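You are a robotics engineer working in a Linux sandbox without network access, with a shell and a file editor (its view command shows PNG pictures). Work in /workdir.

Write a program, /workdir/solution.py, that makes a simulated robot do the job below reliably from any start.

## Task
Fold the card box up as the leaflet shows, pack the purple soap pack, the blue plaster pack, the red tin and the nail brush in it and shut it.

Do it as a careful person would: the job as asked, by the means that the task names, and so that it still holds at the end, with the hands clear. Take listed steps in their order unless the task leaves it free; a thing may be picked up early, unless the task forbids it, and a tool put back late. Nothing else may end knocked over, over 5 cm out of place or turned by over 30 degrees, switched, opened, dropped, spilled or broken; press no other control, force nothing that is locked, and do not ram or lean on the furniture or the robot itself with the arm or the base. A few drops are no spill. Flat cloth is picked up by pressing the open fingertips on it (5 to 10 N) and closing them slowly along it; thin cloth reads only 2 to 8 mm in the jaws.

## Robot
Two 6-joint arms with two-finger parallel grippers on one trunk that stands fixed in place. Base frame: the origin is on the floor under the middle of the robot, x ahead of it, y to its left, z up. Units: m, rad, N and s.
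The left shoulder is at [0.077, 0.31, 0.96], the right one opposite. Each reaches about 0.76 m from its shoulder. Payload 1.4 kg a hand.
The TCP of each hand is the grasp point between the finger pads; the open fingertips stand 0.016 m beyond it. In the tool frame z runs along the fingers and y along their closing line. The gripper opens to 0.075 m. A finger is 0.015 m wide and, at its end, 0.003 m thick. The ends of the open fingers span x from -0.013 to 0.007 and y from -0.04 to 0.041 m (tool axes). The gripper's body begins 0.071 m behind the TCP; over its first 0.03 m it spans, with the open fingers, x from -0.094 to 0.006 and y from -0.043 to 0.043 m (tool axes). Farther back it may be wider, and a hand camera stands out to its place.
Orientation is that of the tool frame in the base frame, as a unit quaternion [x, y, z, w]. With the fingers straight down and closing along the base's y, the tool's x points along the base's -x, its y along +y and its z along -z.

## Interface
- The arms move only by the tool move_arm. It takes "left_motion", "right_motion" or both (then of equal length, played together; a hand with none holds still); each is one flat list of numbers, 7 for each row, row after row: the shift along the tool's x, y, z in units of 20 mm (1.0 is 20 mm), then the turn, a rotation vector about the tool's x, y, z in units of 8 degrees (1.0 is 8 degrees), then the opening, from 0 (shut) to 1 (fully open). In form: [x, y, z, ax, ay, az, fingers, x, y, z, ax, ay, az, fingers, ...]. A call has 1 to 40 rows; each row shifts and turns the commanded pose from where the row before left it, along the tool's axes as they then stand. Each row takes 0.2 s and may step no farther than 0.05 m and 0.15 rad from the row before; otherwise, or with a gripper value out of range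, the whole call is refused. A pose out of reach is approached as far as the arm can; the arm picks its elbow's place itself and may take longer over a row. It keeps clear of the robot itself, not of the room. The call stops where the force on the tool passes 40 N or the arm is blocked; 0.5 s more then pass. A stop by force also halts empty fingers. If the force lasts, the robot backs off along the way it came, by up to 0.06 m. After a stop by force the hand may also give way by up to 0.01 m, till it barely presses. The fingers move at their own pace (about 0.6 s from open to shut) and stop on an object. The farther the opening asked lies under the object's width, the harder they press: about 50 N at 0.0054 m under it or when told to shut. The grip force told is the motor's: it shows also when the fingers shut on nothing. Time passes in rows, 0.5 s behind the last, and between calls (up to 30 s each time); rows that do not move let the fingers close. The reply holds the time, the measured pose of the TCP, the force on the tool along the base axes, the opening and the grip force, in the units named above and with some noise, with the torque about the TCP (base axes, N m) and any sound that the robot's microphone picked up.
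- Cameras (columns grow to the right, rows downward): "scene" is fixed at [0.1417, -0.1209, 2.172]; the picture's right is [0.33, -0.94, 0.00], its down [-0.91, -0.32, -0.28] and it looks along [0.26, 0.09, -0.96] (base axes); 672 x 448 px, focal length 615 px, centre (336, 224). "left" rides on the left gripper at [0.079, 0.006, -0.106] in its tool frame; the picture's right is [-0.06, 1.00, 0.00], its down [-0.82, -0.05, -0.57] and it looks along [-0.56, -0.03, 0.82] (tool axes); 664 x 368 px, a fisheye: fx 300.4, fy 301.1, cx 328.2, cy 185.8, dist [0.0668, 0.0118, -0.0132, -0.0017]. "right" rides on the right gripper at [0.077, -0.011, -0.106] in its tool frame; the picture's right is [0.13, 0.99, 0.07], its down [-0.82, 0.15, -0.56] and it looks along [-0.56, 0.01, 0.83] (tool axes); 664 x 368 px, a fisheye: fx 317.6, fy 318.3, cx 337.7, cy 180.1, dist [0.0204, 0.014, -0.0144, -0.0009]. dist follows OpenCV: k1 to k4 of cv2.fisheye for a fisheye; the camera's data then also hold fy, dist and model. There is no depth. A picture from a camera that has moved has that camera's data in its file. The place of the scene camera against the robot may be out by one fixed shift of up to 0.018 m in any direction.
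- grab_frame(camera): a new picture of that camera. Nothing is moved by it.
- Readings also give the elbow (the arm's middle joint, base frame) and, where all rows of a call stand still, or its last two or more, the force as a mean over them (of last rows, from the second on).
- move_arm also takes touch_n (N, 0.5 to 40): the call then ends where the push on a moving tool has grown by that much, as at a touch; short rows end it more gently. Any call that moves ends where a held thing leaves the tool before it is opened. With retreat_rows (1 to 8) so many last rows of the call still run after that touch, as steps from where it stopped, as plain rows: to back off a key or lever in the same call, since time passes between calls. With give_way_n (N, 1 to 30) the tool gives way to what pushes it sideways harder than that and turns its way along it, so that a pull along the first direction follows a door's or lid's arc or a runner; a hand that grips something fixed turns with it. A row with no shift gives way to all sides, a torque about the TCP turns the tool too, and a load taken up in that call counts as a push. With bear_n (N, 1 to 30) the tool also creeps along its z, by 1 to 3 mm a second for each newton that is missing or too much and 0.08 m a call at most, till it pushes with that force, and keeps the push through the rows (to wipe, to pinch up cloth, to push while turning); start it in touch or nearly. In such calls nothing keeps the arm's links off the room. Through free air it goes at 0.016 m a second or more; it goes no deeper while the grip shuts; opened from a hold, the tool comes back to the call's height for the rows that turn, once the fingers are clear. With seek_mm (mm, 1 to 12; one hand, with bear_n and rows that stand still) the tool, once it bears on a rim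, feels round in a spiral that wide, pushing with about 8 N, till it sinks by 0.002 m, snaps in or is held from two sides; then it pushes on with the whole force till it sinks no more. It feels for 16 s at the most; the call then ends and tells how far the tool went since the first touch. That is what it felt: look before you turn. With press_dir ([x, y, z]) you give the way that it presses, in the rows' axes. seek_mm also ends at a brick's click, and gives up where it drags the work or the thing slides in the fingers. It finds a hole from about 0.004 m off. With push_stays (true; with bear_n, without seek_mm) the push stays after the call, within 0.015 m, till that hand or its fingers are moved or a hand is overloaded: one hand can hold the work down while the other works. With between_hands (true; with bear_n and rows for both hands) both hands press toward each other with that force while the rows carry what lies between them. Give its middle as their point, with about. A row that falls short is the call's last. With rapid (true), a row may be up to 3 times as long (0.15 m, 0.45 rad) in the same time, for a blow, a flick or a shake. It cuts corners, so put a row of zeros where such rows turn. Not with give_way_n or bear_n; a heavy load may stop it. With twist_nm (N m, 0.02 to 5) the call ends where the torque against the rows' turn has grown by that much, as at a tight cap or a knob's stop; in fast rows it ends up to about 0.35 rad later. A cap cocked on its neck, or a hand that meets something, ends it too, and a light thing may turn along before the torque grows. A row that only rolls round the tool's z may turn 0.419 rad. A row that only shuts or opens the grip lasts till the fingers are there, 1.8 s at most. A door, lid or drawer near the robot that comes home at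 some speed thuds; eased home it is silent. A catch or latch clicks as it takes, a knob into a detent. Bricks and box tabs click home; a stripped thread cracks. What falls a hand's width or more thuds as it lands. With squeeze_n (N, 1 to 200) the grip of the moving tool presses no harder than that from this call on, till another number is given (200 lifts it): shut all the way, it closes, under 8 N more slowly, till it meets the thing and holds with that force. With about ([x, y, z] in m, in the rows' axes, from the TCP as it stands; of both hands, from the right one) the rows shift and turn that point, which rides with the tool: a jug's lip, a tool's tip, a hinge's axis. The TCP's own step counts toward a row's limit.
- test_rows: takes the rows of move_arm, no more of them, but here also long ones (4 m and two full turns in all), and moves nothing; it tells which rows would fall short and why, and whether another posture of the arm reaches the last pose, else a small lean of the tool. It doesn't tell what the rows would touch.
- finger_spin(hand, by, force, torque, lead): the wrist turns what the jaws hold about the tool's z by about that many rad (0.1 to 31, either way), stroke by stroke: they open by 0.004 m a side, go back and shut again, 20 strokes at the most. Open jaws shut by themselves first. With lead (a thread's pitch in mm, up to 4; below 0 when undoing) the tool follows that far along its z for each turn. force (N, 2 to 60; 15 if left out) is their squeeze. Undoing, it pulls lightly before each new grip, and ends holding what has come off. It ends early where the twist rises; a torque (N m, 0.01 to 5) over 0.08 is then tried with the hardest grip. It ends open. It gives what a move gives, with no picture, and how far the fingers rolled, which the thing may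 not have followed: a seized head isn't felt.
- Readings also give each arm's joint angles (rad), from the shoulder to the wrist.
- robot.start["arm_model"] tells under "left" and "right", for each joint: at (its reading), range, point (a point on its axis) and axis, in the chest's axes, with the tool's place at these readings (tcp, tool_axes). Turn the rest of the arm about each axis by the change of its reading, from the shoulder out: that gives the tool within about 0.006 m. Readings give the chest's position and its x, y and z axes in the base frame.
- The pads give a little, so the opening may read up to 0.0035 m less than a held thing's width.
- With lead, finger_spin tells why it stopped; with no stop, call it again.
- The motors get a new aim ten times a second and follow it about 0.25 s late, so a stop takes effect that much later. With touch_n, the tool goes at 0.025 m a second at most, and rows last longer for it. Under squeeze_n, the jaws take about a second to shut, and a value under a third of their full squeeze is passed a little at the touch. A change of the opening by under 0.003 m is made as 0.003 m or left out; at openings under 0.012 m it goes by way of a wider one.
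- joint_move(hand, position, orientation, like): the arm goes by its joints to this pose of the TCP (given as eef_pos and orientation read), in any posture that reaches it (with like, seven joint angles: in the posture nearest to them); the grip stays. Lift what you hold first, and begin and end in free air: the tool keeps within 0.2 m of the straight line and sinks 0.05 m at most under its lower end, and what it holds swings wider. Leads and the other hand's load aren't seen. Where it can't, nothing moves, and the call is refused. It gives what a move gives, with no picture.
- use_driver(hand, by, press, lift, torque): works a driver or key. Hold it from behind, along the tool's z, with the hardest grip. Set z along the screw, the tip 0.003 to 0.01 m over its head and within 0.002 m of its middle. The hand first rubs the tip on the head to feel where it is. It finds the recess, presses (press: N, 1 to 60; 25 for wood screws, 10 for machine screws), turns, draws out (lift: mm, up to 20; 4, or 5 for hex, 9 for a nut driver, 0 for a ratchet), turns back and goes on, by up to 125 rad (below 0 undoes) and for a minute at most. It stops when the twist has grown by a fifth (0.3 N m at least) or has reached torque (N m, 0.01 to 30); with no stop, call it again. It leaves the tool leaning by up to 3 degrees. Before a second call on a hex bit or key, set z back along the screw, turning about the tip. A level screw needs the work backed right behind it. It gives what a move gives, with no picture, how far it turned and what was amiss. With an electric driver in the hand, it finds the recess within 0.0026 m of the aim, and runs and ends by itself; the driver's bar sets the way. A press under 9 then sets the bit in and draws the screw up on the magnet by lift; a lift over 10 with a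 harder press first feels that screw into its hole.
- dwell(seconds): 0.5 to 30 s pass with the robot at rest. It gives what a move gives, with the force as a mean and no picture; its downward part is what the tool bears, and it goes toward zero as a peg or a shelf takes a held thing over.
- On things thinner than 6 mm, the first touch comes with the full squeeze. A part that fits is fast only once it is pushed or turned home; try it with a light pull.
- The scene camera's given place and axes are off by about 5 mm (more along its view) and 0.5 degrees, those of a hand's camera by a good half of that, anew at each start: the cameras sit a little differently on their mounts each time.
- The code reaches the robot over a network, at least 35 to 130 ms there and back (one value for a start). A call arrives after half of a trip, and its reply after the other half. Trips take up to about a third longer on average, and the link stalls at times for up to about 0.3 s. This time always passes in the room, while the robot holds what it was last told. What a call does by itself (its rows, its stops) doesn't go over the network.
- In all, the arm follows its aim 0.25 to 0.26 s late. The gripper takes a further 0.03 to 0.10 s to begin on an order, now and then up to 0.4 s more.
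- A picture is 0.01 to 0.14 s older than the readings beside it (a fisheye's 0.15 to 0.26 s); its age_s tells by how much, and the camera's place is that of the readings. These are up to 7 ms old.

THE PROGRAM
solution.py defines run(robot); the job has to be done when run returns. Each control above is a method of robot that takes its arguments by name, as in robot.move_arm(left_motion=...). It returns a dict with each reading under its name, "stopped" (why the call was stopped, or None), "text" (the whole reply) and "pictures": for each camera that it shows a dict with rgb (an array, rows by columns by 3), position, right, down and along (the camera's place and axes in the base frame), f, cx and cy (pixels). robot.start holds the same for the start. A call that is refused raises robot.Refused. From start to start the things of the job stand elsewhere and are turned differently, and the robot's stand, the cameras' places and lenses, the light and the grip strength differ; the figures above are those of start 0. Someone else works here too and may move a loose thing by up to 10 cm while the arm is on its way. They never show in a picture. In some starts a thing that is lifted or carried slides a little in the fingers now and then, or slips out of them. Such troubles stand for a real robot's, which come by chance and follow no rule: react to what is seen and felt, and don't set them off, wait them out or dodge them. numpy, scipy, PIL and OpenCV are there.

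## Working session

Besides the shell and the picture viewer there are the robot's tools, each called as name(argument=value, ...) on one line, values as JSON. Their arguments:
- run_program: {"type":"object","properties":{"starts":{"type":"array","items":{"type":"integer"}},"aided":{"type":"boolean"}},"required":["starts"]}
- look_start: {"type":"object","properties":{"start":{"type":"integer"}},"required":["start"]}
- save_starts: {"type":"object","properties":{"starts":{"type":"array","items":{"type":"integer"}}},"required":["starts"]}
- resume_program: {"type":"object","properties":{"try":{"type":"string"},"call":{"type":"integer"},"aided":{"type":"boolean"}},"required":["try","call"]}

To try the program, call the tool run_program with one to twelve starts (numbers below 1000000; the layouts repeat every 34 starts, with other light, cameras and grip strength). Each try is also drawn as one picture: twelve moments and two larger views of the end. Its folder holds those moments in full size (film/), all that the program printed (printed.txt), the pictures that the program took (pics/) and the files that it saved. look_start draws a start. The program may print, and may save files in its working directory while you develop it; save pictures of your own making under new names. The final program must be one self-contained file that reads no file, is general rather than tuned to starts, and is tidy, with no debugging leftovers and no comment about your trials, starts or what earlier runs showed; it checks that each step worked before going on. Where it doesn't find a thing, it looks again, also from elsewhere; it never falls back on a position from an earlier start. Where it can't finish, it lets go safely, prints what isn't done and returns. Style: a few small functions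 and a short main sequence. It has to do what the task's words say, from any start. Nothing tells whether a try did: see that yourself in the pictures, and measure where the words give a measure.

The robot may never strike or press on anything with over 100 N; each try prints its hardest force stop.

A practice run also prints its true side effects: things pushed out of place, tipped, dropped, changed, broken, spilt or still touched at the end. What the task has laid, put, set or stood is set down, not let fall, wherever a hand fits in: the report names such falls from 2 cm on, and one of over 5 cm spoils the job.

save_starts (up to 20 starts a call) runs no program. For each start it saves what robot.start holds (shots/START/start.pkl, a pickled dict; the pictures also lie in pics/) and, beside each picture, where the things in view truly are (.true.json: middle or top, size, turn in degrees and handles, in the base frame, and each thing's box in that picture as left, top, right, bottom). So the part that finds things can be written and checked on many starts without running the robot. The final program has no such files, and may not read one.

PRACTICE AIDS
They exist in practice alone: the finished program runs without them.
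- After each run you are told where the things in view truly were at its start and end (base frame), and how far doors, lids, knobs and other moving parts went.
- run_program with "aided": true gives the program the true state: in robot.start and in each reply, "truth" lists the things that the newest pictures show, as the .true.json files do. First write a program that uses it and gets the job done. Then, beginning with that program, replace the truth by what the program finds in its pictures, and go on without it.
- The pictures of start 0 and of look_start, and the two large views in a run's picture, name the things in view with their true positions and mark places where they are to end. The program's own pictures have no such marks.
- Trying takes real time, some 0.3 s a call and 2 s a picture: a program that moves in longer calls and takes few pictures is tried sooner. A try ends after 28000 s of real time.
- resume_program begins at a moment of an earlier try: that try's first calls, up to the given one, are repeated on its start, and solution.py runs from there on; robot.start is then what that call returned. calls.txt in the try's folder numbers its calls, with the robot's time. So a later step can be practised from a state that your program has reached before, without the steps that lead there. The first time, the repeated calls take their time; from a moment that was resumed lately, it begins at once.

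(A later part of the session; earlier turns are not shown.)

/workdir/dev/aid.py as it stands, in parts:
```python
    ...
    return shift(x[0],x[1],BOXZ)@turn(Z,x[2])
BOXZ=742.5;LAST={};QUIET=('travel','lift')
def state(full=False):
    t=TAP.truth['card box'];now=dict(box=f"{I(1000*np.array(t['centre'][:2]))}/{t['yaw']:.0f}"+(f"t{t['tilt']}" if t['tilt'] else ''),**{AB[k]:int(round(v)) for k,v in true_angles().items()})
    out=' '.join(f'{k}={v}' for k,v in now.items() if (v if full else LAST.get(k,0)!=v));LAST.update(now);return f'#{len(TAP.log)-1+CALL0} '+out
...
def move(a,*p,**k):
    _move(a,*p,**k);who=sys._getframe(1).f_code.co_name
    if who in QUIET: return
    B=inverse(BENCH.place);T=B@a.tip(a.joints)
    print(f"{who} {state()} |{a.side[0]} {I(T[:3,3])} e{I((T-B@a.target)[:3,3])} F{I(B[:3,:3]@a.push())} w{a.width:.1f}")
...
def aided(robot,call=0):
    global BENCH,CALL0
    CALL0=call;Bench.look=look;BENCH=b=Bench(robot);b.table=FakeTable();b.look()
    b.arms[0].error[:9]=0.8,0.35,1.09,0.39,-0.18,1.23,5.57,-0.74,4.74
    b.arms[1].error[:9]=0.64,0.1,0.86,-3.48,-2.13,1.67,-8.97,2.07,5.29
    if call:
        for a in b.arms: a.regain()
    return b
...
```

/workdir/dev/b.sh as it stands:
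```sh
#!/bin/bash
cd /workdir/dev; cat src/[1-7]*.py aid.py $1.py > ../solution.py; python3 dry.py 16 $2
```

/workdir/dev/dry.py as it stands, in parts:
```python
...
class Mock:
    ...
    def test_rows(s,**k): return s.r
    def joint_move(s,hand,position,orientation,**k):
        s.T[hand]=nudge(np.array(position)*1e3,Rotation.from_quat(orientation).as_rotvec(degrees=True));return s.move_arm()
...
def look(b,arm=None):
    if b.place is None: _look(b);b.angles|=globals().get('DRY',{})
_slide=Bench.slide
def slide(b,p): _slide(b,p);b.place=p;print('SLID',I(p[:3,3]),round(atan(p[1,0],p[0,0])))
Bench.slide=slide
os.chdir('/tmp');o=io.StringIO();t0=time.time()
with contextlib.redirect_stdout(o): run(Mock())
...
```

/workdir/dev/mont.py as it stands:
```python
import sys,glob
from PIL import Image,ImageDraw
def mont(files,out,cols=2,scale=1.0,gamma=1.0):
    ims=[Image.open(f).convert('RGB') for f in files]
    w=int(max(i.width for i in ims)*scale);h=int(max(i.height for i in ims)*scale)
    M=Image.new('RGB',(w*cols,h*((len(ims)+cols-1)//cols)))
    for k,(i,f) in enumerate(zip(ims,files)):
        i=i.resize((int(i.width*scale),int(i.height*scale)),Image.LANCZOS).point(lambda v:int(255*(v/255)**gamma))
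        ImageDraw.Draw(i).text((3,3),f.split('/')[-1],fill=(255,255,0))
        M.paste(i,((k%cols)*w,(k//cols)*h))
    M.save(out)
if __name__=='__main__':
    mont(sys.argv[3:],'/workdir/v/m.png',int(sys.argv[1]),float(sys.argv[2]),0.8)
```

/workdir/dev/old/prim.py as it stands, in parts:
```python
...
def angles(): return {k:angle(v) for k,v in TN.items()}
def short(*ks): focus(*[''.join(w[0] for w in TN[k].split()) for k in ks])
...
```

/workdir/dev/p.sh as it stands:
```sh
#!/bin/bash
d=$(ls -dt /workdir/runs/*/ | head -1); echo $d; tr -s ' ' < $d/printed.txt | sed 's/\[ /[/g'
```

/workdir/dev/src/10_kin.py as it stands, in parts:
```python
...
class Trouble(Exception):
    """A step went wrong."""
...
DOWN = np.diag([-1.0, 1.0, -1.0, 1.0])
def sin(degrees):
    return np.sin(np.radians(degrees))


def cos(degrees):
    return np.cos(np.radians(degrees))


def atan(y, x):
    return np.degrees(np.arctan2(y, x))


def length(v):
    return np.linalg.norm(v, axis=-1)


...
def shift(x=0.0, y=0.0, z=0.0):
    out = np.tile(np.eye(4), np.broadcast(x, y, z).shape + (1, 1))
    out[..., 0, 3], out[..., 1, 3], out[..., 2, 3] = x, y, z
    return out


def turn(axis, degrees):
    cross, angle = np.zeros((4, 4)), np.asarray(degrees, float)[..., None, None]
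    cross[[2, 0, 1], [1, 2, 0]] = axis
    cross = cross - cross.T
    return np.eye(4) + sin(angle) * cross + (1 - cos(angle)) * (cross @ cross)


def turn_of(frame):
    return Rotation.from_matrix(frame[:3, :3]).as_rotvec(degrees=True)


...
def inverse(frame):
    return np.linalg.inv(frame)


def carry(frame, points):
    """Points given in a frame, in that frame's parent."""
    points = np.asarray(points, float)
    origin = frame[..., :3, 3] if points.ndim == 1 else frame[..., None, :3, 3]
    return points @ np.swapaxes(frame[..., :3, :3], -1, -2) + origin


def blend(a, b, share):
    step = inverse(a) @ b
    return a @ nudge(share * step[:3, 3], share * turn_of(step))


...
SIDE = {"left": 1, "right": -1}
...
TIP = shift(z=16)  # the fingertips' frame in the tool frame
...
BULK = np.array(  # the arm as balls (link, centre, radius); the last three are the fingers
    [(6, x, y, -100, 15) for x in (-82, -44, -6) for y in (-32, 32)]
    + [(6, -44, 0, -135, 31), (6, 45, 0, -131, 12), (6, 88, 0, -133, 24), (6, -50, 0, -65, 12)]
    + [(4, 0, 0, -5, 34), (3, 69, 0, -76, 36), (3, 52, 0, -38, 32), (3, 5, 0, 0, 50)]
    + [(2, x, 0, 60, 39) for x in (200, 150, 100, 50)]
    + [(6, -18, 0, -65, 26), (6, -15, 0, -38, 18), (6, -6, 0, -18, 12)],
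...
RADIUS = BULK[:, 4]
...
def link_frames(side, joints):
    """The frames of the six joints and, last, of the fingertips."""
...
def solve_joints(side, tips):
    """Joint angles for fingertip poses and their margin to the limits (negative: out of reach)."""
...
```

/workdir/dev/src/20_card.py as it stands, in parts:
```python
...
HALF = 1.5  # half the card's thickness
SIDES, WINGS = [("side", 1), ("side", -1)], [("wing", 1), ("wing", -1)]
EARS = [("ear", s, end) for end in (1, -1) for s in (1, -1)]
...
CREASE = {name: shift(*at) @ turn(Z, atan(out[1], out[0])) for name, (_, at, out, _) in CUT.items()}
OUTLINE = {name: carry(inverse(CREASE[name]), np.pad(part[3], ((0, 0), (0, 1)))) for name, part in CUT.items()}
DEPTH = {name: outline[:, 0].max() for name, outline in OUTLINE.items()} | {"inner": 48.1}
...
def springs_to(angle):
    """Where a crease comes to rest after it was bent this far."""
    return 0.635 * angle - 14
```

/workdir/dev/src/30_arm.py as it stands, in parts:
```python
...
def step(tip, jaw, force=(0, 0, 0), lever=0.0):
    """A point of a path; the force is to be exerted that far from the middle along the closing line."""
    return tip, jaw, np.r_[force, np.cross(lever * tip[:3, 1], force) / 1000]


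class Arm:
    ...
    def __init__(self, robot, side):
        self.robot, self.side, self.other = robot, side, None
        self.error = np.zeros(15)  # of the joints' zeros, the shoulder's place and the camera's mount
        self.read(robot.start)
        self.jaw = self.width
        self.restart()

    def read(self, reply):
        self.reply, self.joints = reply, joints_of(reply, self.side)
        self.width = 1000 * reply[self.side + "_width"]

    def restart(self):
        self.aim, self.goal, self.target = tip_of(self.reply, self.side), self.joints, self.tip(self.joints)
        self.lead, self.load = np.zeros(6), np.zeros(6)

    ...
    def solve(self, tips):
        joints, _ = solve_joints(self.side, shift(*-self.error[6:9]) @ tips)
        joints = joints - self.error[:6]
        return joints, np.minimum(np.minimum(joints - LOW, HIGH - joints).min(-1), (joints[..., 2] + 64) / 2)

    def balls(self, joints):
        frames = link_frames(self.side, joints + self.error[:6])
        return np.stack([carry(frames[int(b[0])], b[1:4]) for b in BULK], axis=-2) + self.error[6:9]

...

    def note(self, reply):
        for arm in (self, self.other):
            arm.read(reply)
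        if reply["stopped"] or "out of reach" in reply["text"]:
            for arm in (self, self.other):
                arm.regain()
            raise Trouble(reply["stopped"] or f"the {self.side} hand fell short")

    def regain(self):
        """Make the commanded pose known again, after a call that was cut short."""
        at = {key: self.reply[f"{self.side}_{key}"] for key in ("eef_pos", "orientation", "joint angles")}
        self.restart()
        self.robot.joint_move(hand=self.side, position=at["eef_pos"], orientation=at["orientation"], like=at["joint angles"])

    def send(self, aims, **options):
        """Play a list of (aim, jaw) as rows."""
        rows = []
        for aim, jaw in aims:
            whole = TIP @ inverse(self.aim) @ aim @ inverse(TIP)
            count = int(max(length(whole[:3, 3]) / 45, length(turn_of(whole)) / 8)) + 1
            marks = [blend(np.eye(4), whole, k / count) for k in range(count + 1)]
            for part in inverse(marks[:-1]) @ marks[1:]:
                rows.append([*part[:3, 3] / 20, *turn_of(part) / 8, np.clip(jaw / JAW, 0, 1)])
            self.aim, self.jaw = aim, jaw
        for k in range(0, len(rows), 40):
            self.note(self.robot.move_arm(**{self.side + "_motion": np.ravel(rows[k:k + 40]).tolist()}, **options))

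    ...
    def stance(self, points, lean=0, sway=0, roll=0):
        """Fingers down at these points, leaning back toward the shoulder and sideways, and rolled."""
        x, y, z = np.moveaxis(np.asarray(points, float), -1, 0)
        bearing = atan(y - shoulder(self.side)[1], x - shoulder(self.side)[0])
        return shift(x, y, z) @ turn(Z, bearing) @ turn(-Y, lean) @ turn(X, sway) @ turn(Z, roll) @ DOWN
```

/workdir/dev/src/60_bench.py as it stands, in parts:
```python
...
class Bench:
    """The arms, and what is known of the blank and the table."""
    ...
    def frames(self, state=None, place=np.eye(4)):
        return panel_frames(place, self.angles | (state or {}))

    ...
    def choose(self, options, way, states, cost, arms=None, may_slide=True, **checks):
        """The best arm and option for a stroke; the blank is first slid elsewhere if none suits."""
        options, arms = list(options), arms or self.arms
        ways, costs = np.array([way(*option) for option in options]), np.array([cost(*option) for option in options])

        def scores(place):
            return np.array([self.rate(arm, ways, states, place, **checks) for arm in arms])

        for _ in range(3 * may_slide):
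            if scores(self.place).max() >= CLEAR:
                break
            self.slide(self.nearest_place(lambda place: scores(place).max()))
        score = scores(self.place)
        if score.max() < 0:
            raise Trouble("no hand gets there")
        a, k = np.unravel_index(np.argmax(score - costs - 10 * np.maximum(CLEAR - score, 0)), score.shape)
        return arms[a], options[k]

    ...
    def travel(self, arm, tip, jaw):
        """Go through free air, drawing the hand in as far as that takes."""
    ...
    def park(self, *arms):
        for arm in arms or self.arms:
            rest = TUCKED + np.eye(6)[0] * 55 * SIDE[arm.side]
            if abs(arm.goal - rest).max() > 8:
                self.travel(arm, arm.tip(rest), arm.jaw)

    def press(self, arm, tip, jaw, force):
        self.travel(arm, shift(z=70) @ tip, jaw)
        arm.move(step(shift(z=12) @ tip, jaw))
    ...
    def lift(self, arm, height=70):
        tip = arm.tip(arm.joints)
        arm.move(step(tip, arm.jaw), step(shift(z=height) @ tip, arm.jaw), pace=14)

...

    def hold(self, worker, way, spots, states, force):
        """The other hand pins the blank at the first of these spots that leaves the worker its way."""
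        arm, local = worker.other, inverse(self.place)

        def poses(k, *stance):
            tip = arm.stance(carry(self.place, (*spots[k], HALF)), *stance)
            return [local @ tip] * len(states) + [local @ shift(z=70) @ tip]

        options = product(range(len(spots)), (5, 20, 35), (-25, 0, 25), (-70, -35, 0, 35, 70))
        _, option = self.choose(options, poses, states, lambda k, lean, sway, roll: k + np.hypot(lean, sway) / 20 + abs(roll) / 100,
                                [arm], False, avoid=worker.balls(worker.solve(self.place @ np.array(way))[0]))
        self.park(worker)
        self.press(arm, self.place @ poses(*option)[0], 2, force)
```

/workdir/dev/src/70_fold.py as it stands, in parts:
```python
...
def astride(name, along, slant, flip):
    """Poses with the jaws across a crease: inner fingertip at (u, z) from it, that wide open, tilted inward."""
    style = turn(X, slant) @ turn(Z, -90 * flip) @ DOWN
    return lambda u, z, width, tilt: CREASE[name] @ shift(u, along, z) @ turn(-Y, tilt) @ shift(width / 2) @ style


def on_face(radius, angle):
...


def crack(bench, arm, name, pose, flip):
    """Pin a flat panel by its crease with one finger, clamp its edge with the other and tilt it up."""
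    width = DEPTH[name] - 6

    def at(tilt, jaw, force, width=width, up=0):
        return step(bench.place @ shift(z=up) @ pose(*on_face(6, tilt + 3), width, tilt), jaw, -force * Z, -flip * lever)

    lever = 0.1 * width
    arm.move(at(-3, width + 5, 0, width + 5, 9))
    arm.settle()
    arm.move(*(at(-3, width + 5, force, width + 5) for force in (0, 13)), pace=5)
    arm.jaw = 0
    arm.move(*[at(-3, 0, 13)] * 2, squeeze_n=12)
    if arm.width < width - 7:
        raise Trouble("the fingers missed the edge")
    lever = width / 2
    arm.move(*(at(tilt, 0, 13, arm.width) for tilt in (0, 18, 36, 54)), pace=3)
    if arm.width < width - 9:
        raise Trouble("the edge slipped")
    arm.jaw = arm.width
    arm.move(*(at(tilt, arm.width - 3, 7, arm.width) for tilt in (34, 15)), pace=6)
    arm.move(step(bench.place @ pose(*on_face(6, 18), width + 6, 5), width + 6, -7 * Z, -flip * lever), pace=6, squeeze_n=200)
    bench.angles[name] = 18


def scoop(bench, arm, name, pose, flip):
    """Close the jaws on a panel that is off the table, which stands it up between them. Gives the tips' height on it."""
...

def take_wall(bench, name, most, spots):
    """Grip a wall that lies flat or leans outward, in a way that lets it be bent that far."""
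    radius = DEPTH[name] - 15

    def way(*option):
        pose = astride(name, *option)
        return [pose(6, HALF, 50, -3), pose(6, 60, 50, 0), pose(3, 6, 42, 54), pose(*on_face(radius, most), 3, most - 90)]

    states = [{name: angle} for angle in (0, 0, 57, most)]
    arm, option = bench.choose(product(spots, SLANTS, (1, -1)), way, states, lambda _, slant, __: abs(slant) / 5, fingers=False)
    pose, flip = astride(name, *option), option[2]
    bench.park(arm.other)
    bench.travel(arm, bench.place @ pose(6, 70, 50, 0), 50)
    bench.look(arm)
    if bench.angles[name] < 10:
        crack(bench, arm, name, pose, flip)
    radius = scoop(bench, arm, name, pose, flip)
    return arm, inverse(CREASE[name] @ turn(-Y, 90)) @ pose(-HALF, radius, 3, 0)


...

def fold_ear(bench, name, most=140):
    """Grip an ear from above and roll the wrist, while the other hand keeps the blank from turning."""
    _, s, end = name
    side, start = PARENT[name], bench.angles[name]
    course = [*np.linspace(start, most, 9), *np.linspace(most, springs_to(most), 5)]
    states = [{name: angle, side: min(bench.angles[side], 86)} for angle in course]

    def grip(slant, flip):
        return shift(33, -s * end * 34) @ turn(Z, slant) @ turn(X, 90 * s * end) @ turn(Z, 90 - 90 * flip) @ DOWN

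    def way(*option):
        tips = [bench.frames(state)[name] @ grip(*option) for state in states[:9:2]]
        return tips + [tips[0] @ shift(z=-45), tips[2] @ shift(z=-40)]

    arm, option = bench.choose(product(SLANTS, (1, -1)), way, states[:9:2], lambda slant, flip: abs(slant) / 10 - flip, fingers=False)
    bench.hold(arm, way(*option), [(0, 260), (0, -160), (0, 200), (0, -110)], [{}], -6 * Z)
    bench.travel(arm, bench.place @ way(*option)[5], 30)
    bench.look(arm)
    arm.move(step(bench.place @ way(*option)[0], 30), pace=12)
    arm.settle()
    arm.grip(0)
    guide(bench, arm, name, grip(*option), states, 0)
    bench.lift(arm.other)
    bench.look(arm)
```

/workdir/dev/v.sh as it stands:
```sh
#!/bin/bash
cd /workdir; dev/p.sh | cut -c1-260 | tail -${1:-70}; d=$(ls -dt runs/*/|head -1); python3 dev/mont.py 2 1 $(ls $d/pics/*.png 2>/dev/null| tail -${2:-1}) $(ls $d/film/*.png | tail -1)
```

```bash
cd /workdir; dev/v.sh 100
```

```text
/workdir/runs/030_start16/
press #4 box=412,-129/1 |l -58,46,12 e-3,1,-2 F1,0,2 w60.1
press #5 |l -57,44,3 e-2,-1,1 F1,0,-5 w59.8
slide #6 box=404,-83/-9 |l -48,128,2 e-2,-3,1 F1,2,-4 w59.8
CHOSE take_wall right (-50, 0, 1)
crack #10 |r 125,-51,5 e-2,-1,-4 F0,0,2 w49.9
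crack #15 |r 127,-53,-3 e-1,-3,-4 F0,0,-12 w49.9
crack #16 rs=1 |r 125,-51,-2 e0,-1,-3 F0,0,-12 w44.0
crack #17 box=405,-83/-9 rs=57 |r 107,-54,20 e-5,-4,-4 F2,1,-15 w43.7
crack #18 box=406,-83/-9 rs=16 |r 124,-53,7 e1,-3,-2 F0,0,-6 w40.3
crack #19 box=405,-82/-9 rs=15 |r 129,-52,3 e2,-2,-2 F0,0,-4 w51.2
scoop #20 box=408,-83/-9 |r 130,-50,2 e6,0,-1 F0,0,-4 w41.2
scoop #21 box=406,-82/-9 rs=25 |r 131,-51,9 e6,-1,0 F-1,0,-4 w26.4
scoop #22 box=405,-81/-10 rs=39 |r 128,-51,19 e5,-1,-2 F-1,0,-4 w15.2
scoop #23 box=402,-80/-10 rs=76 |r 103,-51,38 e-5,-1,5 F1,1,-10 w3.4
guide #24 box=421,-76/-10 rs=86 rbe=-1 rfe=-1 |r 113,-45,40 e12,5,5 F-1,-1,-4 w1.9
guide #25 box=410,-74/-12 rs=74 |r 104,-49,71 e-3,1,-4 F0,0,1 w26.0
== #25 box=410,-74/-12 rs=74 rbe=-1 rfe=-1
press #28 |l -60,43,13 e-5,-2,-1 F1,1,4 w60.1
press #29 |l -60,43,2 e-5,-2,0 F1,1,-3 w60.1
slide #30 box=409,-85/-11 |l -75,18,5 e-5,9,3 F0,-3,-8 w59.8
press #34 |l -59,43,14 e-4,-2,0 F1,1,3 w60.1
press #35 |l -59,43,2 e-4,-2,1 F1,1,-3 w60.1
slide #36 box=409,-96/-10 |l -75,18,5 e-4,9,3 F0,-3,-7 w59.8
press #40 |l -59,43,13 e-4,-2,-1 F1,1,3 w60.1
press #41 |l -59,42,2 e-4,-3,0 F1,1,-3 w59.8
slide #42 box=409,-108/-8 |l -75,17,5 e-4,8,3 F0,-3,-7 w59.8
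 File "solution.py", line 638, in run
 File "solution.py", line 647, in main
 File "solution.py", line 547, in fold_wall
 File "solution.py", line 524, in take_wall
 File "solution.py", line 619, in choose
 File "solution.py", line 387, in choose
<run_path>.Trouble: no hand gets there
END #43 box=409,-108/-8 rs=74 rbe=-1 rfe=-1
 
```

```bash
cd /workdir/dev
python3 - <<'EOF'
s=open('src/70_fold.py').read()
a=s.index('def take_wall');b=s.index('def fold_ear')
s=s[:a]+'''def take_wall(bench, names, to=None):
    """Grip one of these walls, flat or leaning outward: so that it can be tilted far in, or be led to that place."""

    def way(name, along, slant, flip, tilt):
        pose = astride(name, along * OUTLINE[name][:, 1].min(), slant, flip)
        last = pose(*on_face(34, 90 + tilt), 3, tilt) if to is None else inverse(bench.place) @ to @ pose(0, 60, 3, 0)
        return [pose(6, HALF, 50, -3), pose(6, 60, 50, 0), pose(3, 6, 42, tilt * (bench.angles[name] < 10)), last]

    options = product(names, (-0.5, 0, 0.5), (-15, 0, 15), (1, -1), (30, 38, 46, 54))
    arm, option = bench.choose(options, way, [dict.fromkeys(names, 0)] * 3, lambda *o: abs(o[1]) + abs(o[2]) / 3 - o[4] / 2,
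                               may_slide=to is None, fingers=False)
    name, along, slant, flip, tilt = option
    pose = astride(name, along * OUTLINE[name][:, 1].min(), slant, flip)
    bench.park(arm.other)
    bench.travel(arm, bench.place @ pose(0, 70, 50, 0), 50)
    bench.look(arm)
    if bench.angles[name] < 10:
        crack(bench, arm, name, pose, flip, tilt)
    radius = scoop(bench, arm, name, pose, flip)
    return arm, name, inverse(CREASE[name] @ turn(-Y, 90)) @ pose(-HALF, radius, 3, 0), tilt


SLANTS = (-30, -15, 0, 15, 30)


def guide(bench, arm, name, grip, states, force=4):
    """Lead a gripped panel through these states, let go of it in the last one and draw back."""
    tips = [bench.frames(state, bench.place)[name] @ grip for state in states]
    arm.move(*(step(tip, 0, -force * Z) for tip in tips), pace=5)
    bench.angles |= states[-1]
    arm.move(step(tips[-1], 40), step(tips[-1] @ shift(z=-40), 40), pace=8)


def fold_wall(bench, name):
    arm, _, grip, tilt = take_wall(bench, [name])
    guide(bench, arm, name, grip, [{name: 90 + tilt * share} for share in (0, 0.3, 0.7, 1, 0.7, 0.3, 0)])
    bench.look(arm)


def flatten(bench, name, most=168):
    """Plough a standing wall over and press it down, so that it springs back to upright."""
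    depth, rest, crease = DEPTH[name], bench.angles[name], CREASE[name]
    course, firm = np.linspace(rest, most, 9), np.ptp(OUTLINE[name][:, 1]) / 48

    def ray(angle):
        return np.array([cos(angle), 0, sin(angle)])

    def stroke(along, heading, slope, slant):
        """Poses and forces in the crease's frame; the side of the fingers that meets the wall overhangs by slope."""
        flank = atan(max(0.95 * cos(heading), 0) + 0.2 * abs(sin(heading)), 1)
        style = turn(Y, flank - slope) @ turn(X, slant) @ turn(Z, 180 + heading) @ DOWN
        for angle in course:
            tip = depth * ray(angle) - 17 * ray(max(angle, 90 + slope)) + 5 * ray(angle - 90) + along * Y
            aslant = max(0, 105 + slope - angle)
            moment = firm * (angle - max(rest, springs_to(angle)))
            yield shift(*tip) @ style, ray(angle + 90 + aslant) * moment / ((depth - 17 * (aslant < 10)) * cos(min(aslant, 70)))

    def way(*option):
        tips = [crease @ tip for tip, _ in stroke(*option)][::2]
        return tips + [shift(*12 * crease[:3, 0] + up * Z) @ tips[0] for up in (0, 45)]

    states = [{name: angle} for angle in course[::2]]
    options = product((-25, 25), range(-120, 121, 20), (25, 40), (-25, 0, 25))
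    arm, option = bench.choose(options, way, states, lambda _, heading, slope, slant: abs(heading) / 30 - slope / 15 + abs(slant) / 12, fingers=False)
    middle = carry(crease, (-110, option[0], 0))[:2]
    spots = sorted(product((-50, 0, 50), (-40, 0, 40, 110, 170, 210, 250)), key=lambda spot: length(spot - middle))
    bench.hold(arm, way(*option), spots[:9], states, 1.5 * (bench.place @ crease)[:3, 0] - 12 * Z)
    bench.travel(arm, bench.place @ way(*option)[-1], 0)
    bench.look(arm)
    at = bench.place @ crease
    path = [step(at @ tip, 0, at[:3, :3] @ force) for tip, force in stroke(*option)]
    arm.move(step(bench.place @ way(*option)[-2], 0))
    for k in (0, 3, 5, 7):
        arm.move(*path[k:k + 2 + (k == 0)], pace=7)
    arm.move(*(step(tip, 0) for tip, _, _ in path[:3:-2]), step(shift(z=50) @ path[3][0], 0), pace=12)
    bench.lift(arm.other)
    bench.look(arm)


'''+s[b:]
s=s.replace('def crack(bench, arm, name, pose, flip):','def crack(bench, arm, name, pose, flip, most):').replace('for tilt in (0, 18, 36, 54)','for tilt in np.linspace(0, most, 4)').replace('''    arm.move(*(at(tilt, arm.width - 3, 7, arm.width) for tilt in (34, 15)), pace=6)
    arm.move(step(bench.place @ pose(*on_face(6, 18), width + 6, 5), width + 6, -7 * Z, -flip * lever), pace=6, squeeze_n=200)
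    bench.angles[name] = 18
''','''    bench.angles[name] = rest = most * 0.3
    arm.move(*(at(tilt, arm.width - 3, 7, arm.width) for tilt in (2 * rest, rest)), pace=6)
    arm.move(step(bench.place @ pose(*on_face(6, rest), width + 6, 3), width + 6, -7 * Z, -flip * lever), pace=6, squeeze_n=200)
''')
s+='''

def slide(bench, place):
    """Take the blank by a side wall and slide it to another place."""
    arm, name, grip, _ = take_wall(bench, SIDES, place)
    held = bench.frames({name: 90})[name] @ grip
    arm.move(*(step(blend(bench.place, place, share) @ held, 0, -2 * Z) for share in np.linspace(0, 1, 5)), pace=8)
    bench.place = place
    guide(bench, arm, name, grip, [{name: 90}], 2)
    bench.look(arm)
'''
open('src/70_fold.py','w').write(s)
s=open('src/60_bench.py').read()
a=s.index('    def slide');b=s.index('    def hold')
s=(s[:a]+s[b:]).replace('self.slide(self.nearest','slide(self, self.nearest')
open('src/60_bench.py','w').write(s)
s=open('dry.py').read()
s=s.replace('_slide=Bench.slide','_slide=slide').replace('Bench.slide=slide\n','')
open('dry.py','w').write(s)
EOF
sed -i "s/QUIET=('travel','lift')/QUIET=('travel','lift','press','crack')/" aid.py
cat > e1.py <<'EOF'
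DRY={SIDES[0]:74}
def main(robot):
    b=aided(robot,25)
    flatten(b,SIDES[0]);print('==',state(True))
    fold_wall(b,SIDES[1]);print('==',state(True))
    flatten(b,SIDES[1]);print('==',state(True))
    for e in EARS: fold_ear(b,e);print('==',state(True))
    b.park()
EOF
./b.sh e1 v
```

```text
CHOSE flatten right (-25, -60, 40, 0)
CHOSE hold left (2, 35, 25, 0)
CHOSE take_wall right (('side', -1), -0.5, 0, -1, 38)
CHOSE flatten left (-25, 0, 40, 0)
CHOSE hold right (5, 35, 25, -35)
CHOSE take_wall right (('side', 1), 0, 0, 1, 54)
SLID 372,-99,742 25
CHOSE fold_ear left (15, -1)
CHOSE hold right (1, 5, 0, 0)
CHOSE take_wall right (('side', 1), 0, 0, 1, 54)
SLID 412,-99,742 25
CHOSE fold_ear right (15, 1)
CHOSE hold left (0, 5, 0, 0)
CHOSE take_wall right (('side', -1), 0, 0, -1, 54)
SLID 392,-129,742 25
CHOSE fold_ear right (0, -1)
CHOSE hold left (0, 5, 0, 0)
CHOSE fold_ear right (0, 1)
CHOSE hold left (0, 5, 0, 0)
dry ok 2
```

resume_program(try="030_start16", call=25, aided=true)

```text
start 16: the program ran to its end; ended at 119 s after 19 calls; force stops 0; side effects: none; picture: runs/031_start16/film.png
truly, at the start (base frame, m): card box middle [0.412, -0.129, 0.742], turned 1.0 degrees; purple soap pack middle [0.484, 0.269, 0.752], turned 66.0 degrees; card box inside top [0.412, -0.127, 0.744], turned 1.0 degrees; blue plaster pack middle [0.373, -0.433, 0.75], turned -16.0 degrees; red tin middle [0.596, 0.329, 0.75], turned -70.0 degrees; nail brush middle [0.553, -0.408, 0.752], turned 9.0 degrees; card box lid flap middle [0.408, 0.178, 0.742], turned to 0.0 degrees (shut 90.0, open 0.0); card box inner wall middle [0.414, -0.294, 0.742], turned to -0.0 degrees (shut 90.0, open 0.0); card box left front ear middle [0.291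, -0.238, 0.742], turned to -0.0 degrees (shut 90.0, open 0.0); card box wall top middle [0.414, -0.265, 0.742], turned to -0.0 degrees (shut 90.0, open 0.0); card box left lid wing middle [0.297, 0.082, 0.742], turned to 0.0 degrees (shut 90.0, open 0.0); card box front wall middle [0.413, -0.236, 0.742], turned to -0.0 degrees (shut 90.0, open 0.0); card box lid middle [0.409, 0.08, 0.742], turned to 0.0 degrees (shut 90.0, open 0.0)
truly, at the end (base frame, m): card box middle [0.414, -0.076, 0.743], turned -11.0 degrees; purple soap pack middle [0.489, 0.284, 0.752], turned 80.0 degrees; card box inside top [0.415, -0.075, 0.744], turned -11.0 degrees; blue plaster pack middle [0.373, -0.433, 0.75], turned -16.0 degrees; red tin middle [0.596, 0.329, 0.75], turned -70.0 degrees; nail brush middle [0.553, -0.408, 0.752], turned 9.0 degrees; card box right side middle [0.514, -0.096, 0.768], turned to 78.6 degrees (shut 90.0, open 0.0); card box right front ear middle [0.493, -0.202, 0.767], turned to -0.7 degrees (shut 90.0, open 0.0); card box front wall middle [0.393, -0.181, 0.743], turned to 0.0 degrees (shut 90.0, open 0.0); card box left side middle [0.295, -0.052, 0.743], turned to 0.1 degrees (shut 90.0, open 0.0); card box right back ear middle [0.535, 0.008, 0.767], turned to -0.7 degrees (shut 90.0, open 0.0); card box wall top middle [0.388, -0.21, 0.743], turned to 0.0 degrees (shut 90.0, open 0.0); card box left front ear middle [0.274, -0.158, 0.743], turned to 0.0 degrees (shut 90.0, open 0.0); card box inner wall middle [0.382, -0.238, 0.743], turned to 0.0 degrees (shut 90.0, open 0.0); card box back wall middle [0.436, 0.029, 0.743], turned to 0.0 degrees (shut 90.0, open 0.0); card box left back ear middle [0.316, 0.052, 0.743], turned to 0.0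 degrees (shut 90.0, open 0.0)
truly, parts that move: card box lid flap turns from 90 (shut) to 0 (open) degrees: 0 at the start, 0 to 0 on the way, 0 at the end; card box inner wall turns from 90 (shut) to 0 (open) degrees: -0 at the start, -0 to -0 on the way, 0 at the end; card box left front ear turns from 90 (shut) to 0 (open) degrees: -0 at the start, -0 to -0 on the way, 0 at the end; card box wall top turns from 90 (shut) to 0 (open) degrees: -0 at the start, -0 to -0 on the way, 0 at the end; card box left lid wing turns from 90 (shut) to 0 (open) degrees: 0 at the start, 0 to 0.1 on the way, 0.1 at the end; card box front wall turns from 90 (shut) to 0 (open) degrees: -0 at the start, -0 to -0 on the way, 0 at the end; card box lid turns from 90 (shut) to 0 (open) degrees: 0 at the start, 0 to 0 on the way, 0 at the end; card box left side turns from 90 (shut) to 0 (open) degrees: 0 at the start, 0 to 0.1 on the way, 0.1 at the end
```

```bash
cd /workdir; dev/v.sh 100
```

```text
/workdir/runs/031_start16/
CHOSE flatten right (-25, -40, 40, 0)
CHOSE hold left (0, 35, 25, -70)
flatten #35 box=414,-76/-11 rs=74 rbe=-1 rfe=-1 |r 135,-26,30 e-4,-1,-5 F1,0,0 w0.0
flatten #36 rs=100 |r 104,-28,35 e-2,-3,-3 F-1,0,0 w0.0
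flatten #37 rs=123 |r 84,-29,28 e-2,-4,-5 F-2,1,2 w0.0
flatten #38 rs=136 rbe=-3 rfe=-3 |r 76,-29,23 e4,-4,0 F-5,1,0 w0.0
flatten #39 rs=140 rbe=-11 rfe=-11 |r 74,-28,20 e10,-3,8 F-2,1,-6 w0.0
flatten #40 rs=79 rbe=-1 rfe=-1 |r 93,-25,85 e-3,0,-2 F1,0,-2 w0.0
== #41 box=414,-76/-11 rs=79 rbe=-1 rfe=-1
CHOSE take_wall right (('side', -1), 0, 0, 1, 30)
 >> left hand out of reach, approached as far as the arm can: row 2 (row 2: the arm would meet the other arm; short by 0.004 m and 0.017 rad)
in
 File "solution.py", line 534, in fold_wall
 File "solution.py", line 513, in take_wall
 File "solution.py", line 422, in park
 File "solution.py", line 416, in travel
 File "solution.py", line 648, in move
 File "solution.py", line 304, in move
 File "solution.py", line 292, in send
 File "solution.py", line 272, in note
 File "solution.py", line 279, in regain
 File "solution.py", line 624, in f
Refused: it found no way there; nothing moved
END #43 box=414,-76/-11 rs=79 rbe=-1 rfe=-1
 
```

```bash
cd /workdir/dev
python3 - <<'EOF'
s=open('src/30_arm.py').read()
a=s.index('    def note');b=s.index('    def send')
s=s[:a]+'''    def note(self, reply):
        cut_short = reply["stopped"] or "out of reach" in reply["text"]
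        for arm in (self, self.other):
            arm.read(reply)
            if cut_short:
                arm.restart()
                arm.adrift = True
        if cut_short:
            raise Trouble(reply["stopped"] or f"the {self.side} hand fell short")

    def regain(self):
        """Make the commanded pose known again, after a call that was cut short."""
        tool = self.aim @ inverse(TIP)
        self.note(self.robot.joint_move(hand=self.side, position=(tool[:3, 3] / 1000).tolist(),
                                        orientation=Rotation.from_matrix(tool[:3, :3]).as_quat().tolist(),
                                        like=self.reply[self.side + "_joint angles"]))
        self.adrift = False

'''+s[b:]
s=s.replace("self.robot, self.side, self.other = robot, side, None","self.robot, self.side, self.other, self.adrift = robot, side, None, False")
open('src/30_arm.py','w').write(s)
s=open('src/60_bench.py').read()
s=s.replace("""                self.travel(arm, arm.tip(rest), arm.jaw)
""","""                self.travel(arm, arm.tip(rest), arm.jaw)
            if arm.adrift:
                arm.regain()
""")
s+='''
    def let_go(self, worker):
        self.park(worker)
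        self.lift(worker.other)
        self.park(worker.other)
'''
open('src/60_bench.py','w').write(s)
s=open('src/70_fold.py').read()
s=s.replace("bench.lift(arm.other)","bench.let_go(arm)")
open('src/70_fold.py','w').write(s)
EOF
cat > e1.py <<'EOF'
DRY={SIDES[0]:74}
def main(robot):
    b=aided(robot,25)
    fold_wall(b,SIDES[1]);print('==',state(True))
    flatten(b,SIDES[1],148);print('==',state(True))
    for e in EARS: fold_ear(b,e);print('==',state(True))
    b.park()
EOF
./b.sh e1
```

```text
dry ok 2
```

resume_program(try="030_start16", call=25, aided=true)

```text
start 16: the program ran to its end; ended at 128 s after 22 calls; force stops 0; side effects: cw kit is still touched; picture: runs/032_start16/film.png
truly, at the start (base frame, m): card box middle [0.412, -0.129, 0.742], turned 1.0 degrees; purple soap pack middle [0.484, 0.269, 0.752], turned 66.0 degrees; card box inside top [0.412, -0.127, 0.744], turned 1.0 degrees; blue plaster pack middle [0.373, -0.433, 0.75], turned -16.0 degrees; red tin middle [0.596, 0.329, 0.75], turned -70.0 degrees; nail brush middle [0.553, -0.408, 0.752], turned 9.0 degrees; card box lid flap middle [0.408, 0.178, 0.742], turned to 0.0 degrees (shut 90.0, open 0.0); card box inner wall middle [0.414, -0.294, 0.742], turned to -0.0 degrees (shut 90.0, open 0.0); card box left front ear middle [0.291, -0.238, 0.742], turned to -0.0 degrees (shut 90.0, open 0.0); card box wall top middle [0.414, -0.265, 0.742], turned to -0.0 degrees (shut 90.0, open 0.0); card box left lid wing middle [0.297, 0.082, 0.742], turned to 0.0 degrees (shut 90.0, open 0.0); card box front wall middle [0.413, -0.236, 0.742], turned to -0.0 degrees (shut 90.0, open 0.0); card box lid middle [0.409, 0.08, 0.742], turned to 0.0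 degrees (shut 90.0, open 0.0)
truly, at the end (base frame, m): card box middle [0.42, -0.077, 0.742], turned -11.0 degrees; purple soap pack middle [0.489, 0.284, 0.752], turned 80.0 degrees; card box inside top [0.42, -0.075, 0.744], turned -11.0 degrees; red tin middle [0.596, 0.329, 0.75], turned -70.0 degrees; nail brush middle [0.553, -0.408, 0.752], turned 9.0 degrees; card box front wall middle [0.398, -0.182, 0.743], turned to 0.0 degrees (shut 90.0, open 0.0); card box left side middle [0.3, -0.052, 0.746], turned to 8.4 degrees (shut 90.0, open 0.0); card box wall top middle [0.393, -0.21, 0.743], turned to -0.0 degrees (shut 90.0, open 0.0); card box left back ear middle [0.322, 0.052, 0.746], turned to 0.0 degrees (shut 90.0, open 0.0); card box right side middle [0.522, -0.097, 0.767], turned to 73.4 degrees (shut 90.0, open 0.0); card box inner wall middle [0.387, -0.238, 0.743], turned to -0.0 degrees (shut 90.0, open 0.0); card box right front ear middle [0.501, -0.203, 0.767], turned to -1.1 degrees (shut 90.0, open 0.0); card box left front ear middle [0.279, -0.158, 0.746], turned to 0.0 degrees (shut 90.0, open 0.0); card box back wall middle [0.441, 0.029, 0.742], turned to 0.0 degrees (shut 90.0, open 0.0); card box right back ear middle [0.543, 0.007, 0.767], turned to -1.1 degrees (shut 90.0, open 0.0); card box left lid wing middle [0.353, 0.154, 0.743], turned to 0.2 degrees (shut 90.0, open 0.0)
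truly, parts that move: card box lid flap turns from 90 (shut) to 0 (open) degrees: 0 at the start, 0 to 0 on the way, 0 at the end; card box inner wall turns from 90 (shut) to 0 (open) degrees: -0 at the start, -0 to -0 on the way, -0 at the end; card box left front ear turns from 90 (shut) to 0 (open) degrees: -0 at the start, -0 to -0 on the way, 0 at the end; card box wall top turns from 90 (shut) to 0 (open) degrees: -0 at the start, -0 to -0 on the way, -0 at the end; card box left lid wing turns from 90 (shut) to 0 (open) degrees: 0 at the start, 0 to 0.2 on the way, 0.2 at the end; card box front wall turns from 90 (shut) to 0 (open) degrees: -0 at the start, -0 to -0 on the way, 0 at the end; card box lid turns from 90 (shut) to 0 (open) degrees: 0 at the start, 0 to 0 on the way, 0 at the end; card box right side turns from 90 (shut) to 0 (open) degrees: 74 at the start, 73.4 to 74 on the way, 73.4 at the end
```

```bash
cd /workdir; dev/v.sh 100
```

```text
/workdir/runs/032_start16/
CHOSE take_wall right (('side', -1), 0, 0, 1, 30)
scoop #37 box=410,-74/-12 rs=74 rbe=-1 rfe=-1 ls=7 |r -126,-1,2 e-2,-1,1 F0,0,-8 w43.1
scoop #38 box=414,-75/-12 ls=4 |r -131,0,4 e-1,0,-2 F0,0,-5 w27.6
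scoop #39 box=419,-77/-12 ls=6 |r -133,-2,7 e-1,-2,-10 F0,0,0 w12.7
scoop #40 box=420,-77/-11 rs=73 ls=8 |r -123,-3,22 e-6,-3,-13 F0,0,-1 w0.0
guide #41 |r -100,-2,33 e-3,-2,-9 F0,0,1 w0.0
guide #42 |r -97,-3,80 e-1,-3,-2 F0,0,3 w40.0
== #42 box=420,-77/-11 rs=73 rbe=-1 rfe=-1 ls=8
CHOSE flatten left (-25, 0, 40, 0)
CHOSE hold right (5, 20, 25, -35)
 >> left hand out of reach, approached as far as the arm can: row 2 (row 2: the arm would meet the robot's body; short by 0.022 m and 0.0 rad)
 File "solution.py", line 685, in run
 File "solution.py", line 695, in main
 File "solution.py", line 582, in flatten
 File "solution.py", line 659, in move
 File "solution.py", line 308, in move
 File "solution.py", line 296, in send
 File "solution.py", line 275, in note
<run_path>.Trouble: the left hand fell short
END #47 box=420,-77/-11 rs=73 rbe=-1 rfe=-1 ls=8
 
```

```bash
cd /workdir/dev; cat > e2.py <<'EOF'
def main(robot):
    rng=np.random.default_rng(0);out=[];b=Bench(robot)
    def row(a,b,g):
        d=TIP@inverse(a)@b@inverse(TIP);return [float(v) for v in(*d[:3,3]/20,*turn_of(d)/8,g)]
    while len(out)<160:
        a=b.arms[len(out)%2];s=SIDE[a.side]
        A=a.stance((380,s*rng.uniform(-120,450),rng.uniform(745,1000)),rng.uniform(0,45),rng.uniform(-40,40),rng.uniform(-100,100));E=shift(-rng.uniform(150,260))@A
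        if min(a.solve(A)[1],a.solve(E)[1])<3: continue
        t=robot._r.test_rows(**{a.side+'_motion':row(a.aim,A,0)+row(A,E,0)})['text']
        out.append((a.side,A,E,t))
    pickle.dump(out,open('probe.pkl','wb'))
EOF
./b.sh e2
```

```text
dry ok 0
```

run_program(starts=[16], aided=true)

```text
start 16: the program ran to its end; ended at 9 s after 160 calls; force stops 0; side effects: none; picture: runs/033_start16/film.png
truly, at the start (base frame, m): card box middle [0.412, -0.129, 0.742], turned 1.0 degrees; purple soap pack middle [0.484, 0.269, 0.752], turned 66.0 degrees; card box inside top [0.412, -0.127, 0.744], turned 1.0 degrees; blue plaster pack middle [0.373, -0.433, 0.75], turned -16.0 degrees; red tin middle [0.596, 0.329, 0.75], turned -70.0 degrees; nail brush middle [0.553, -0.408, 0.752], turned 9.0 degrees; card box lid flap middle [0.408, 0.178, 0.742], turned to 0.0 degrees (shut 90.0, open 0.0); card box inner wall middle [0.414, -0.294, 0.742], turned to -0.0 degrees (shut 90.0, open 0.0); card box left front ear middle [0.291, -0.238, 0.742], turned to -0.0 degrees (shut 90.0, open 0.0); card box wall top middle [0.414, -0.265, 0.742], turned to -0.0 degrees (shut 90.0, open 0.0); card box left lid wing middle [0.297, 0.082, 0.742], turned to 0.0 degrees (shut 90.0, open 0.0); card box front wall middle [0.413, -0.236, 0.742], turned to -0.0 degrees (shut 90.0, open 0.0); card box lid middle [0.409, 0.08, 0.742], turned to 0.0 degrees (shut 90.0, open 0.0)
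truly, at the end (base frame, m): card box middle [0.412, -0.129, 0.742], turned 1.0 degrees; purple soap pack middle [0.484, 0.269, 0.752], turned 66.0 degrees; card box inside top [0.412, -0.127, 0.744], turned 1.0 degrees; blue plaster pack middle [0.373, -0.433, 0.75], turned -16.0 degrees; red tin middle [0.596, 0.329, 0.75], turned -70.0 degrees; nail brush middle [0.553, -0.408, 0.752], turned 9.0 degrees; card box lid flap middle [0.408, 0.178, 0.742], turned to 0.0 degrees (shut 90.0, open 0.0); card box inner wall middle [0.414, -0.294, 0.742], turned to -0.0 degrees (shut 90.0, open 0.0); card box left front ear middle [0.291, -0.238, 0.742], turned to -0.0 degrees (shut 90.0, open 0.0); card box wall top middle [0.414, -0.265, 0.742], turned to -0.0 degrees (shut 90.0, open 0.0); card box left lid wing middle [0.297, 0.082, 0.742], turned to 0.0 degrees (shut 90.0, open 0.0); card box front wall middle [0.413, -0.236, 0.742], turned to -0.0 degrees (shut 90.0, open 0.0); card box lid middle [0.409, 0.08, 0.742], turned to 0.0 degrees (shut 90.0, open 0.0)
truly, parts that move: card box lid flap turns from 90 (shut) to 0 (open) degrees: 0 at the start, 0 to 0 on the way, 0 at the end; card box inner wall turns from 90 (shut) to 0 (open) degrees: -0 at the start, -0 to -0 on the way, -0 at the end; card box left front ear turns from 90 (shut) to 0 (open) degrees: -0 at the start, -0 to -0 on the way, -0 at the end; card box wall top turns from 90 (shut) to 0 (open) degrees: -0 at the start, -0 to -0 on the way, -0 at the end; card box left lid wing turns from 90 (shut) to 0 (open) degrees: 0 at the start, 0 to 0 on the way, 0 at the end; card box front wall turns from 90 (shut) to 0 (open) degrees: -0 at the start, -0 to -0 on the way, -0 at the end; card box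 lid turns from 90 (shut) to 0 (open) degrees: 0 at the start, 0 to 0 on the way, 0 at the end
```

```bash
cd /workdir/dev; cat > self2.py <<'EOF'
exec(open('src/10_kin.py').read())
import pickle,re,glob
o=pickle.load(open(sorted(glob.glob('../runs/*/probe.pkl'))[-1],'rb'));C=[];hit=[]
for h,A,E,t in o:
    m=re.search(r"row 2 \(row 2: the arm would meet the robot's body; short by ([\d.]+)",t)
    if m or 'every' in t:
        T=shift(1000*float(m[1]) if m else 0)@E;F=link_frames(h,solve_joints(h,T)[0]);C.append([carry(F[int(b[0])],b[1:4]) for b in BULK]);hit.append(bool(m))
C=np.array(C);hit=np.array(hit);C[...,1]=abs(C[...,1]);print(hit.sum(),len(hit))
def gap(p):
    return np.stack([length(C-np.clip(C,(0,0,b[2]),(b[0],b[1],b[3])))-RADIUS for b in p.reshape(-1,4)],1)
def f(p):
    g=gap(p).min((1,2));return np.where(hit,g,np.minimum(g,0))
for p0 in([150,150,880,1100,120,450,850,890.],[120,200,900,1000,120,400,850,890.],[170,100,880,1200,100,450,850,890.]):
    r=least_squares(f,p0,loss='soft_l1',f_scale=5);print(r.x.round(),np.percentile(f(r.x)[hit],[0,10,50,90,100]).round(),f(r.x)[~hit].min(),np.bincount(gap(r.x)[hit].min(2).argmin(1)))
EOF
python3 self2.py
```

```text
86 160
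[ 119.  155.  844.  812.  716. 2295. 1248.  890.] [-35. -26. -13.  11.  77.] -28.372172496611483 [ 0 86]
[ 132.  415. 2370.  974.  894. 1069. -731.  827.] [-26. -26. -11.  16.  46.] -26.0 [48 38]
[ 115.  323.  973.  964.  431.  410. 1099.  874.] [-28. -22. -10.  13.  65.] -24.833021645769122 [18 68]
```

```bash
cd /workdir/dev; cat > self3.py <<'EOF'
exec(open('self2.py').read().split('def gap')[0])
# free space: all balls. for each y,z cell the least x touched by any ball
print('z\\y',*[f'{y:4d}' for y in range(0,520,40)])
for z in range(1240,740,-35):
    row=[]
    for y in range(0,520,40):
        d=RADIUS**2-np.maximum(abs(C[...,1]-y)-15,0)**2-np.maximum(abs(C[...,2]-z)-12,0)**2
        row.append(int(np.where(d>0,C[...,0]-np.sqrt(abs(d)),999).min()))
    print(f'{z:4d}',*[f'{v:4d}' if v<999 else '   .' for v in row])
EOF
python3 self3.py; cd ..; python3 dev/mont.py 3 .8 shots/16/pics/000_scene.png shots/31/pics/000_scene.png shots/13/pics/000_scene.png shots/3/pics/000_scene.png shots/22/pics/000_scene.png $(ls runs/032_start16/film/*.png | tail -1)
```

```text
86 160
z\y    0   40   80  120  160  200  240  280  320  360  400  440  480
1240   22   21   -3   -8    2  -15  -75  -78  -90  -87  -22   30   57
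1205    2   -6   -4   -8    1  -16 -125 -124 -100  -98  -62   23   28
1170  -15  -23  -16    9  -59  -97 -128 -126 -113  -92  -89  -68   -7
1135  -19  -26  -20   10  -60 -126 -136 -137 -123  -84  -88  -65   -8
1100   -9  -18  -13   -3   29 -125 -138 -139 -117  -69  -64  -28   34
1065   -3   -5  -18  -16   40   -4 -120 -121  -34    1   12   17   31
1030    3    1  -15  -13   45   28   30   28   -2    5   11   14   37
 995   25   -4   -1   65   33   29   32   70   98   85   15   13   57
 960   33  -10   -8   80   38   51   72   96   96   32   34   26   32
 925   48   47   41   35  103   49   76  100   93   29   31   35  139
 890   29   41   47   39   90   47   77  104  103   90   64   72  132
 855   33  133  147  161   92   78  187  170  156  138  152   97  131
 820  154  148  152  164  155  162  204  204  216  201  186  171  145
 785  225  151  155  180  159  168    .    .    .  235  191  172  174
 750    .  166  168    .    .  296    .    .    .  262  236  193    .
```

View /workdir/v/m.png

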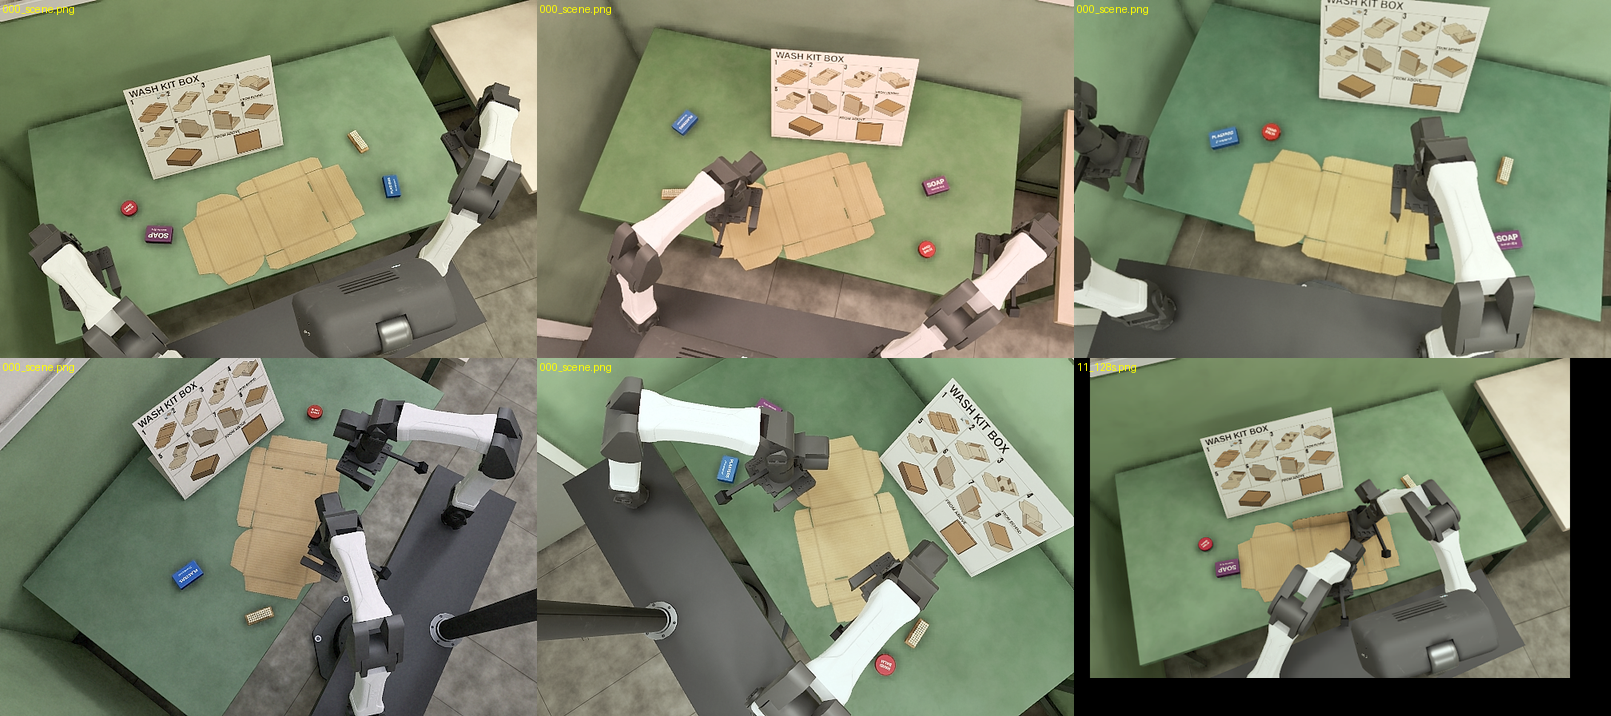

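```bash
cd /workdir/dev; cat > self3.py <<'EOF'
s=open('self2.py').read().split('def gap')[0].replace('C.append(','TT.append(T);C.append(');TT=[]
exec(s);TT=np.array(TT)
def gap(p):
    c=C.copy();r=RADIUS.copy();c[:,8]=carry(TT,(p[0],0,p[1]));c[:,8,1]=abs(c[:,8,1]);r[8]=20
    return np.stack([np.hypot(np.maximum(c[...,0]-p[2],0),np.maximum(c[...,2]-p[3],0))-r,length(c-np.clip(c,(60,300,0),(60,300,p[5])))-p[4]-r],1)
def f(p):
    g=gap(p).min((1,2));return np.where(hit,g,np.minimum(g,0))
r=least_squares(f,[88,-133,155,865,50,960.],loss='soft_l1',f_scale=3);print(r.x.round(),np.percentile(f(r.x)[hit],[0,10,25,50,75,90,100]).round(),f(r.x)[~hit].min(),np.bincount(gap(r.x)[hit].min(2).argmin(1)),np.bincount(gap(r.x)[hit].min(1).argmin(1)))
g=f(r.x)
for i in np.argsort(-abs(g))[:10]: print(round(g[i]),TT[i][:3,3].round(),C[i,8].round())
EOF
python3 self3.py
```

```text
86 160
[  81. -118.  171.  879.   67.  952.] [-25. -14.  -6.  -1.   4.  12.  63.] -20.0 [49 37] [ 1  8  2  0  5  4  0  2 46  0  9  0  0  0  0  0  0  0  3  3  3]
63 [157.  21. 942.] [  82.  102. 1057.]
-25 [263. 397. 748.] [175. 369. 878.]
-25 [314. 178. 768.] [257. 278. 878.]
23 [ 206. -333.  857.] [205. 197. 941.]
20 [206. 330. 887.] [ 186.  405. 1026.]
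20 [ 197. -355.  940.] [ 107.  294. 1056.]
-20 [275. -67. 807.] [157.  22. 867.]
-20 [206. 422. 753.] [115. 434. 883.]
-20 [199. -27. 820.] [ 53.   4. 881.]
-20 [229. 222. 783.] [101. 196. 874.]
```

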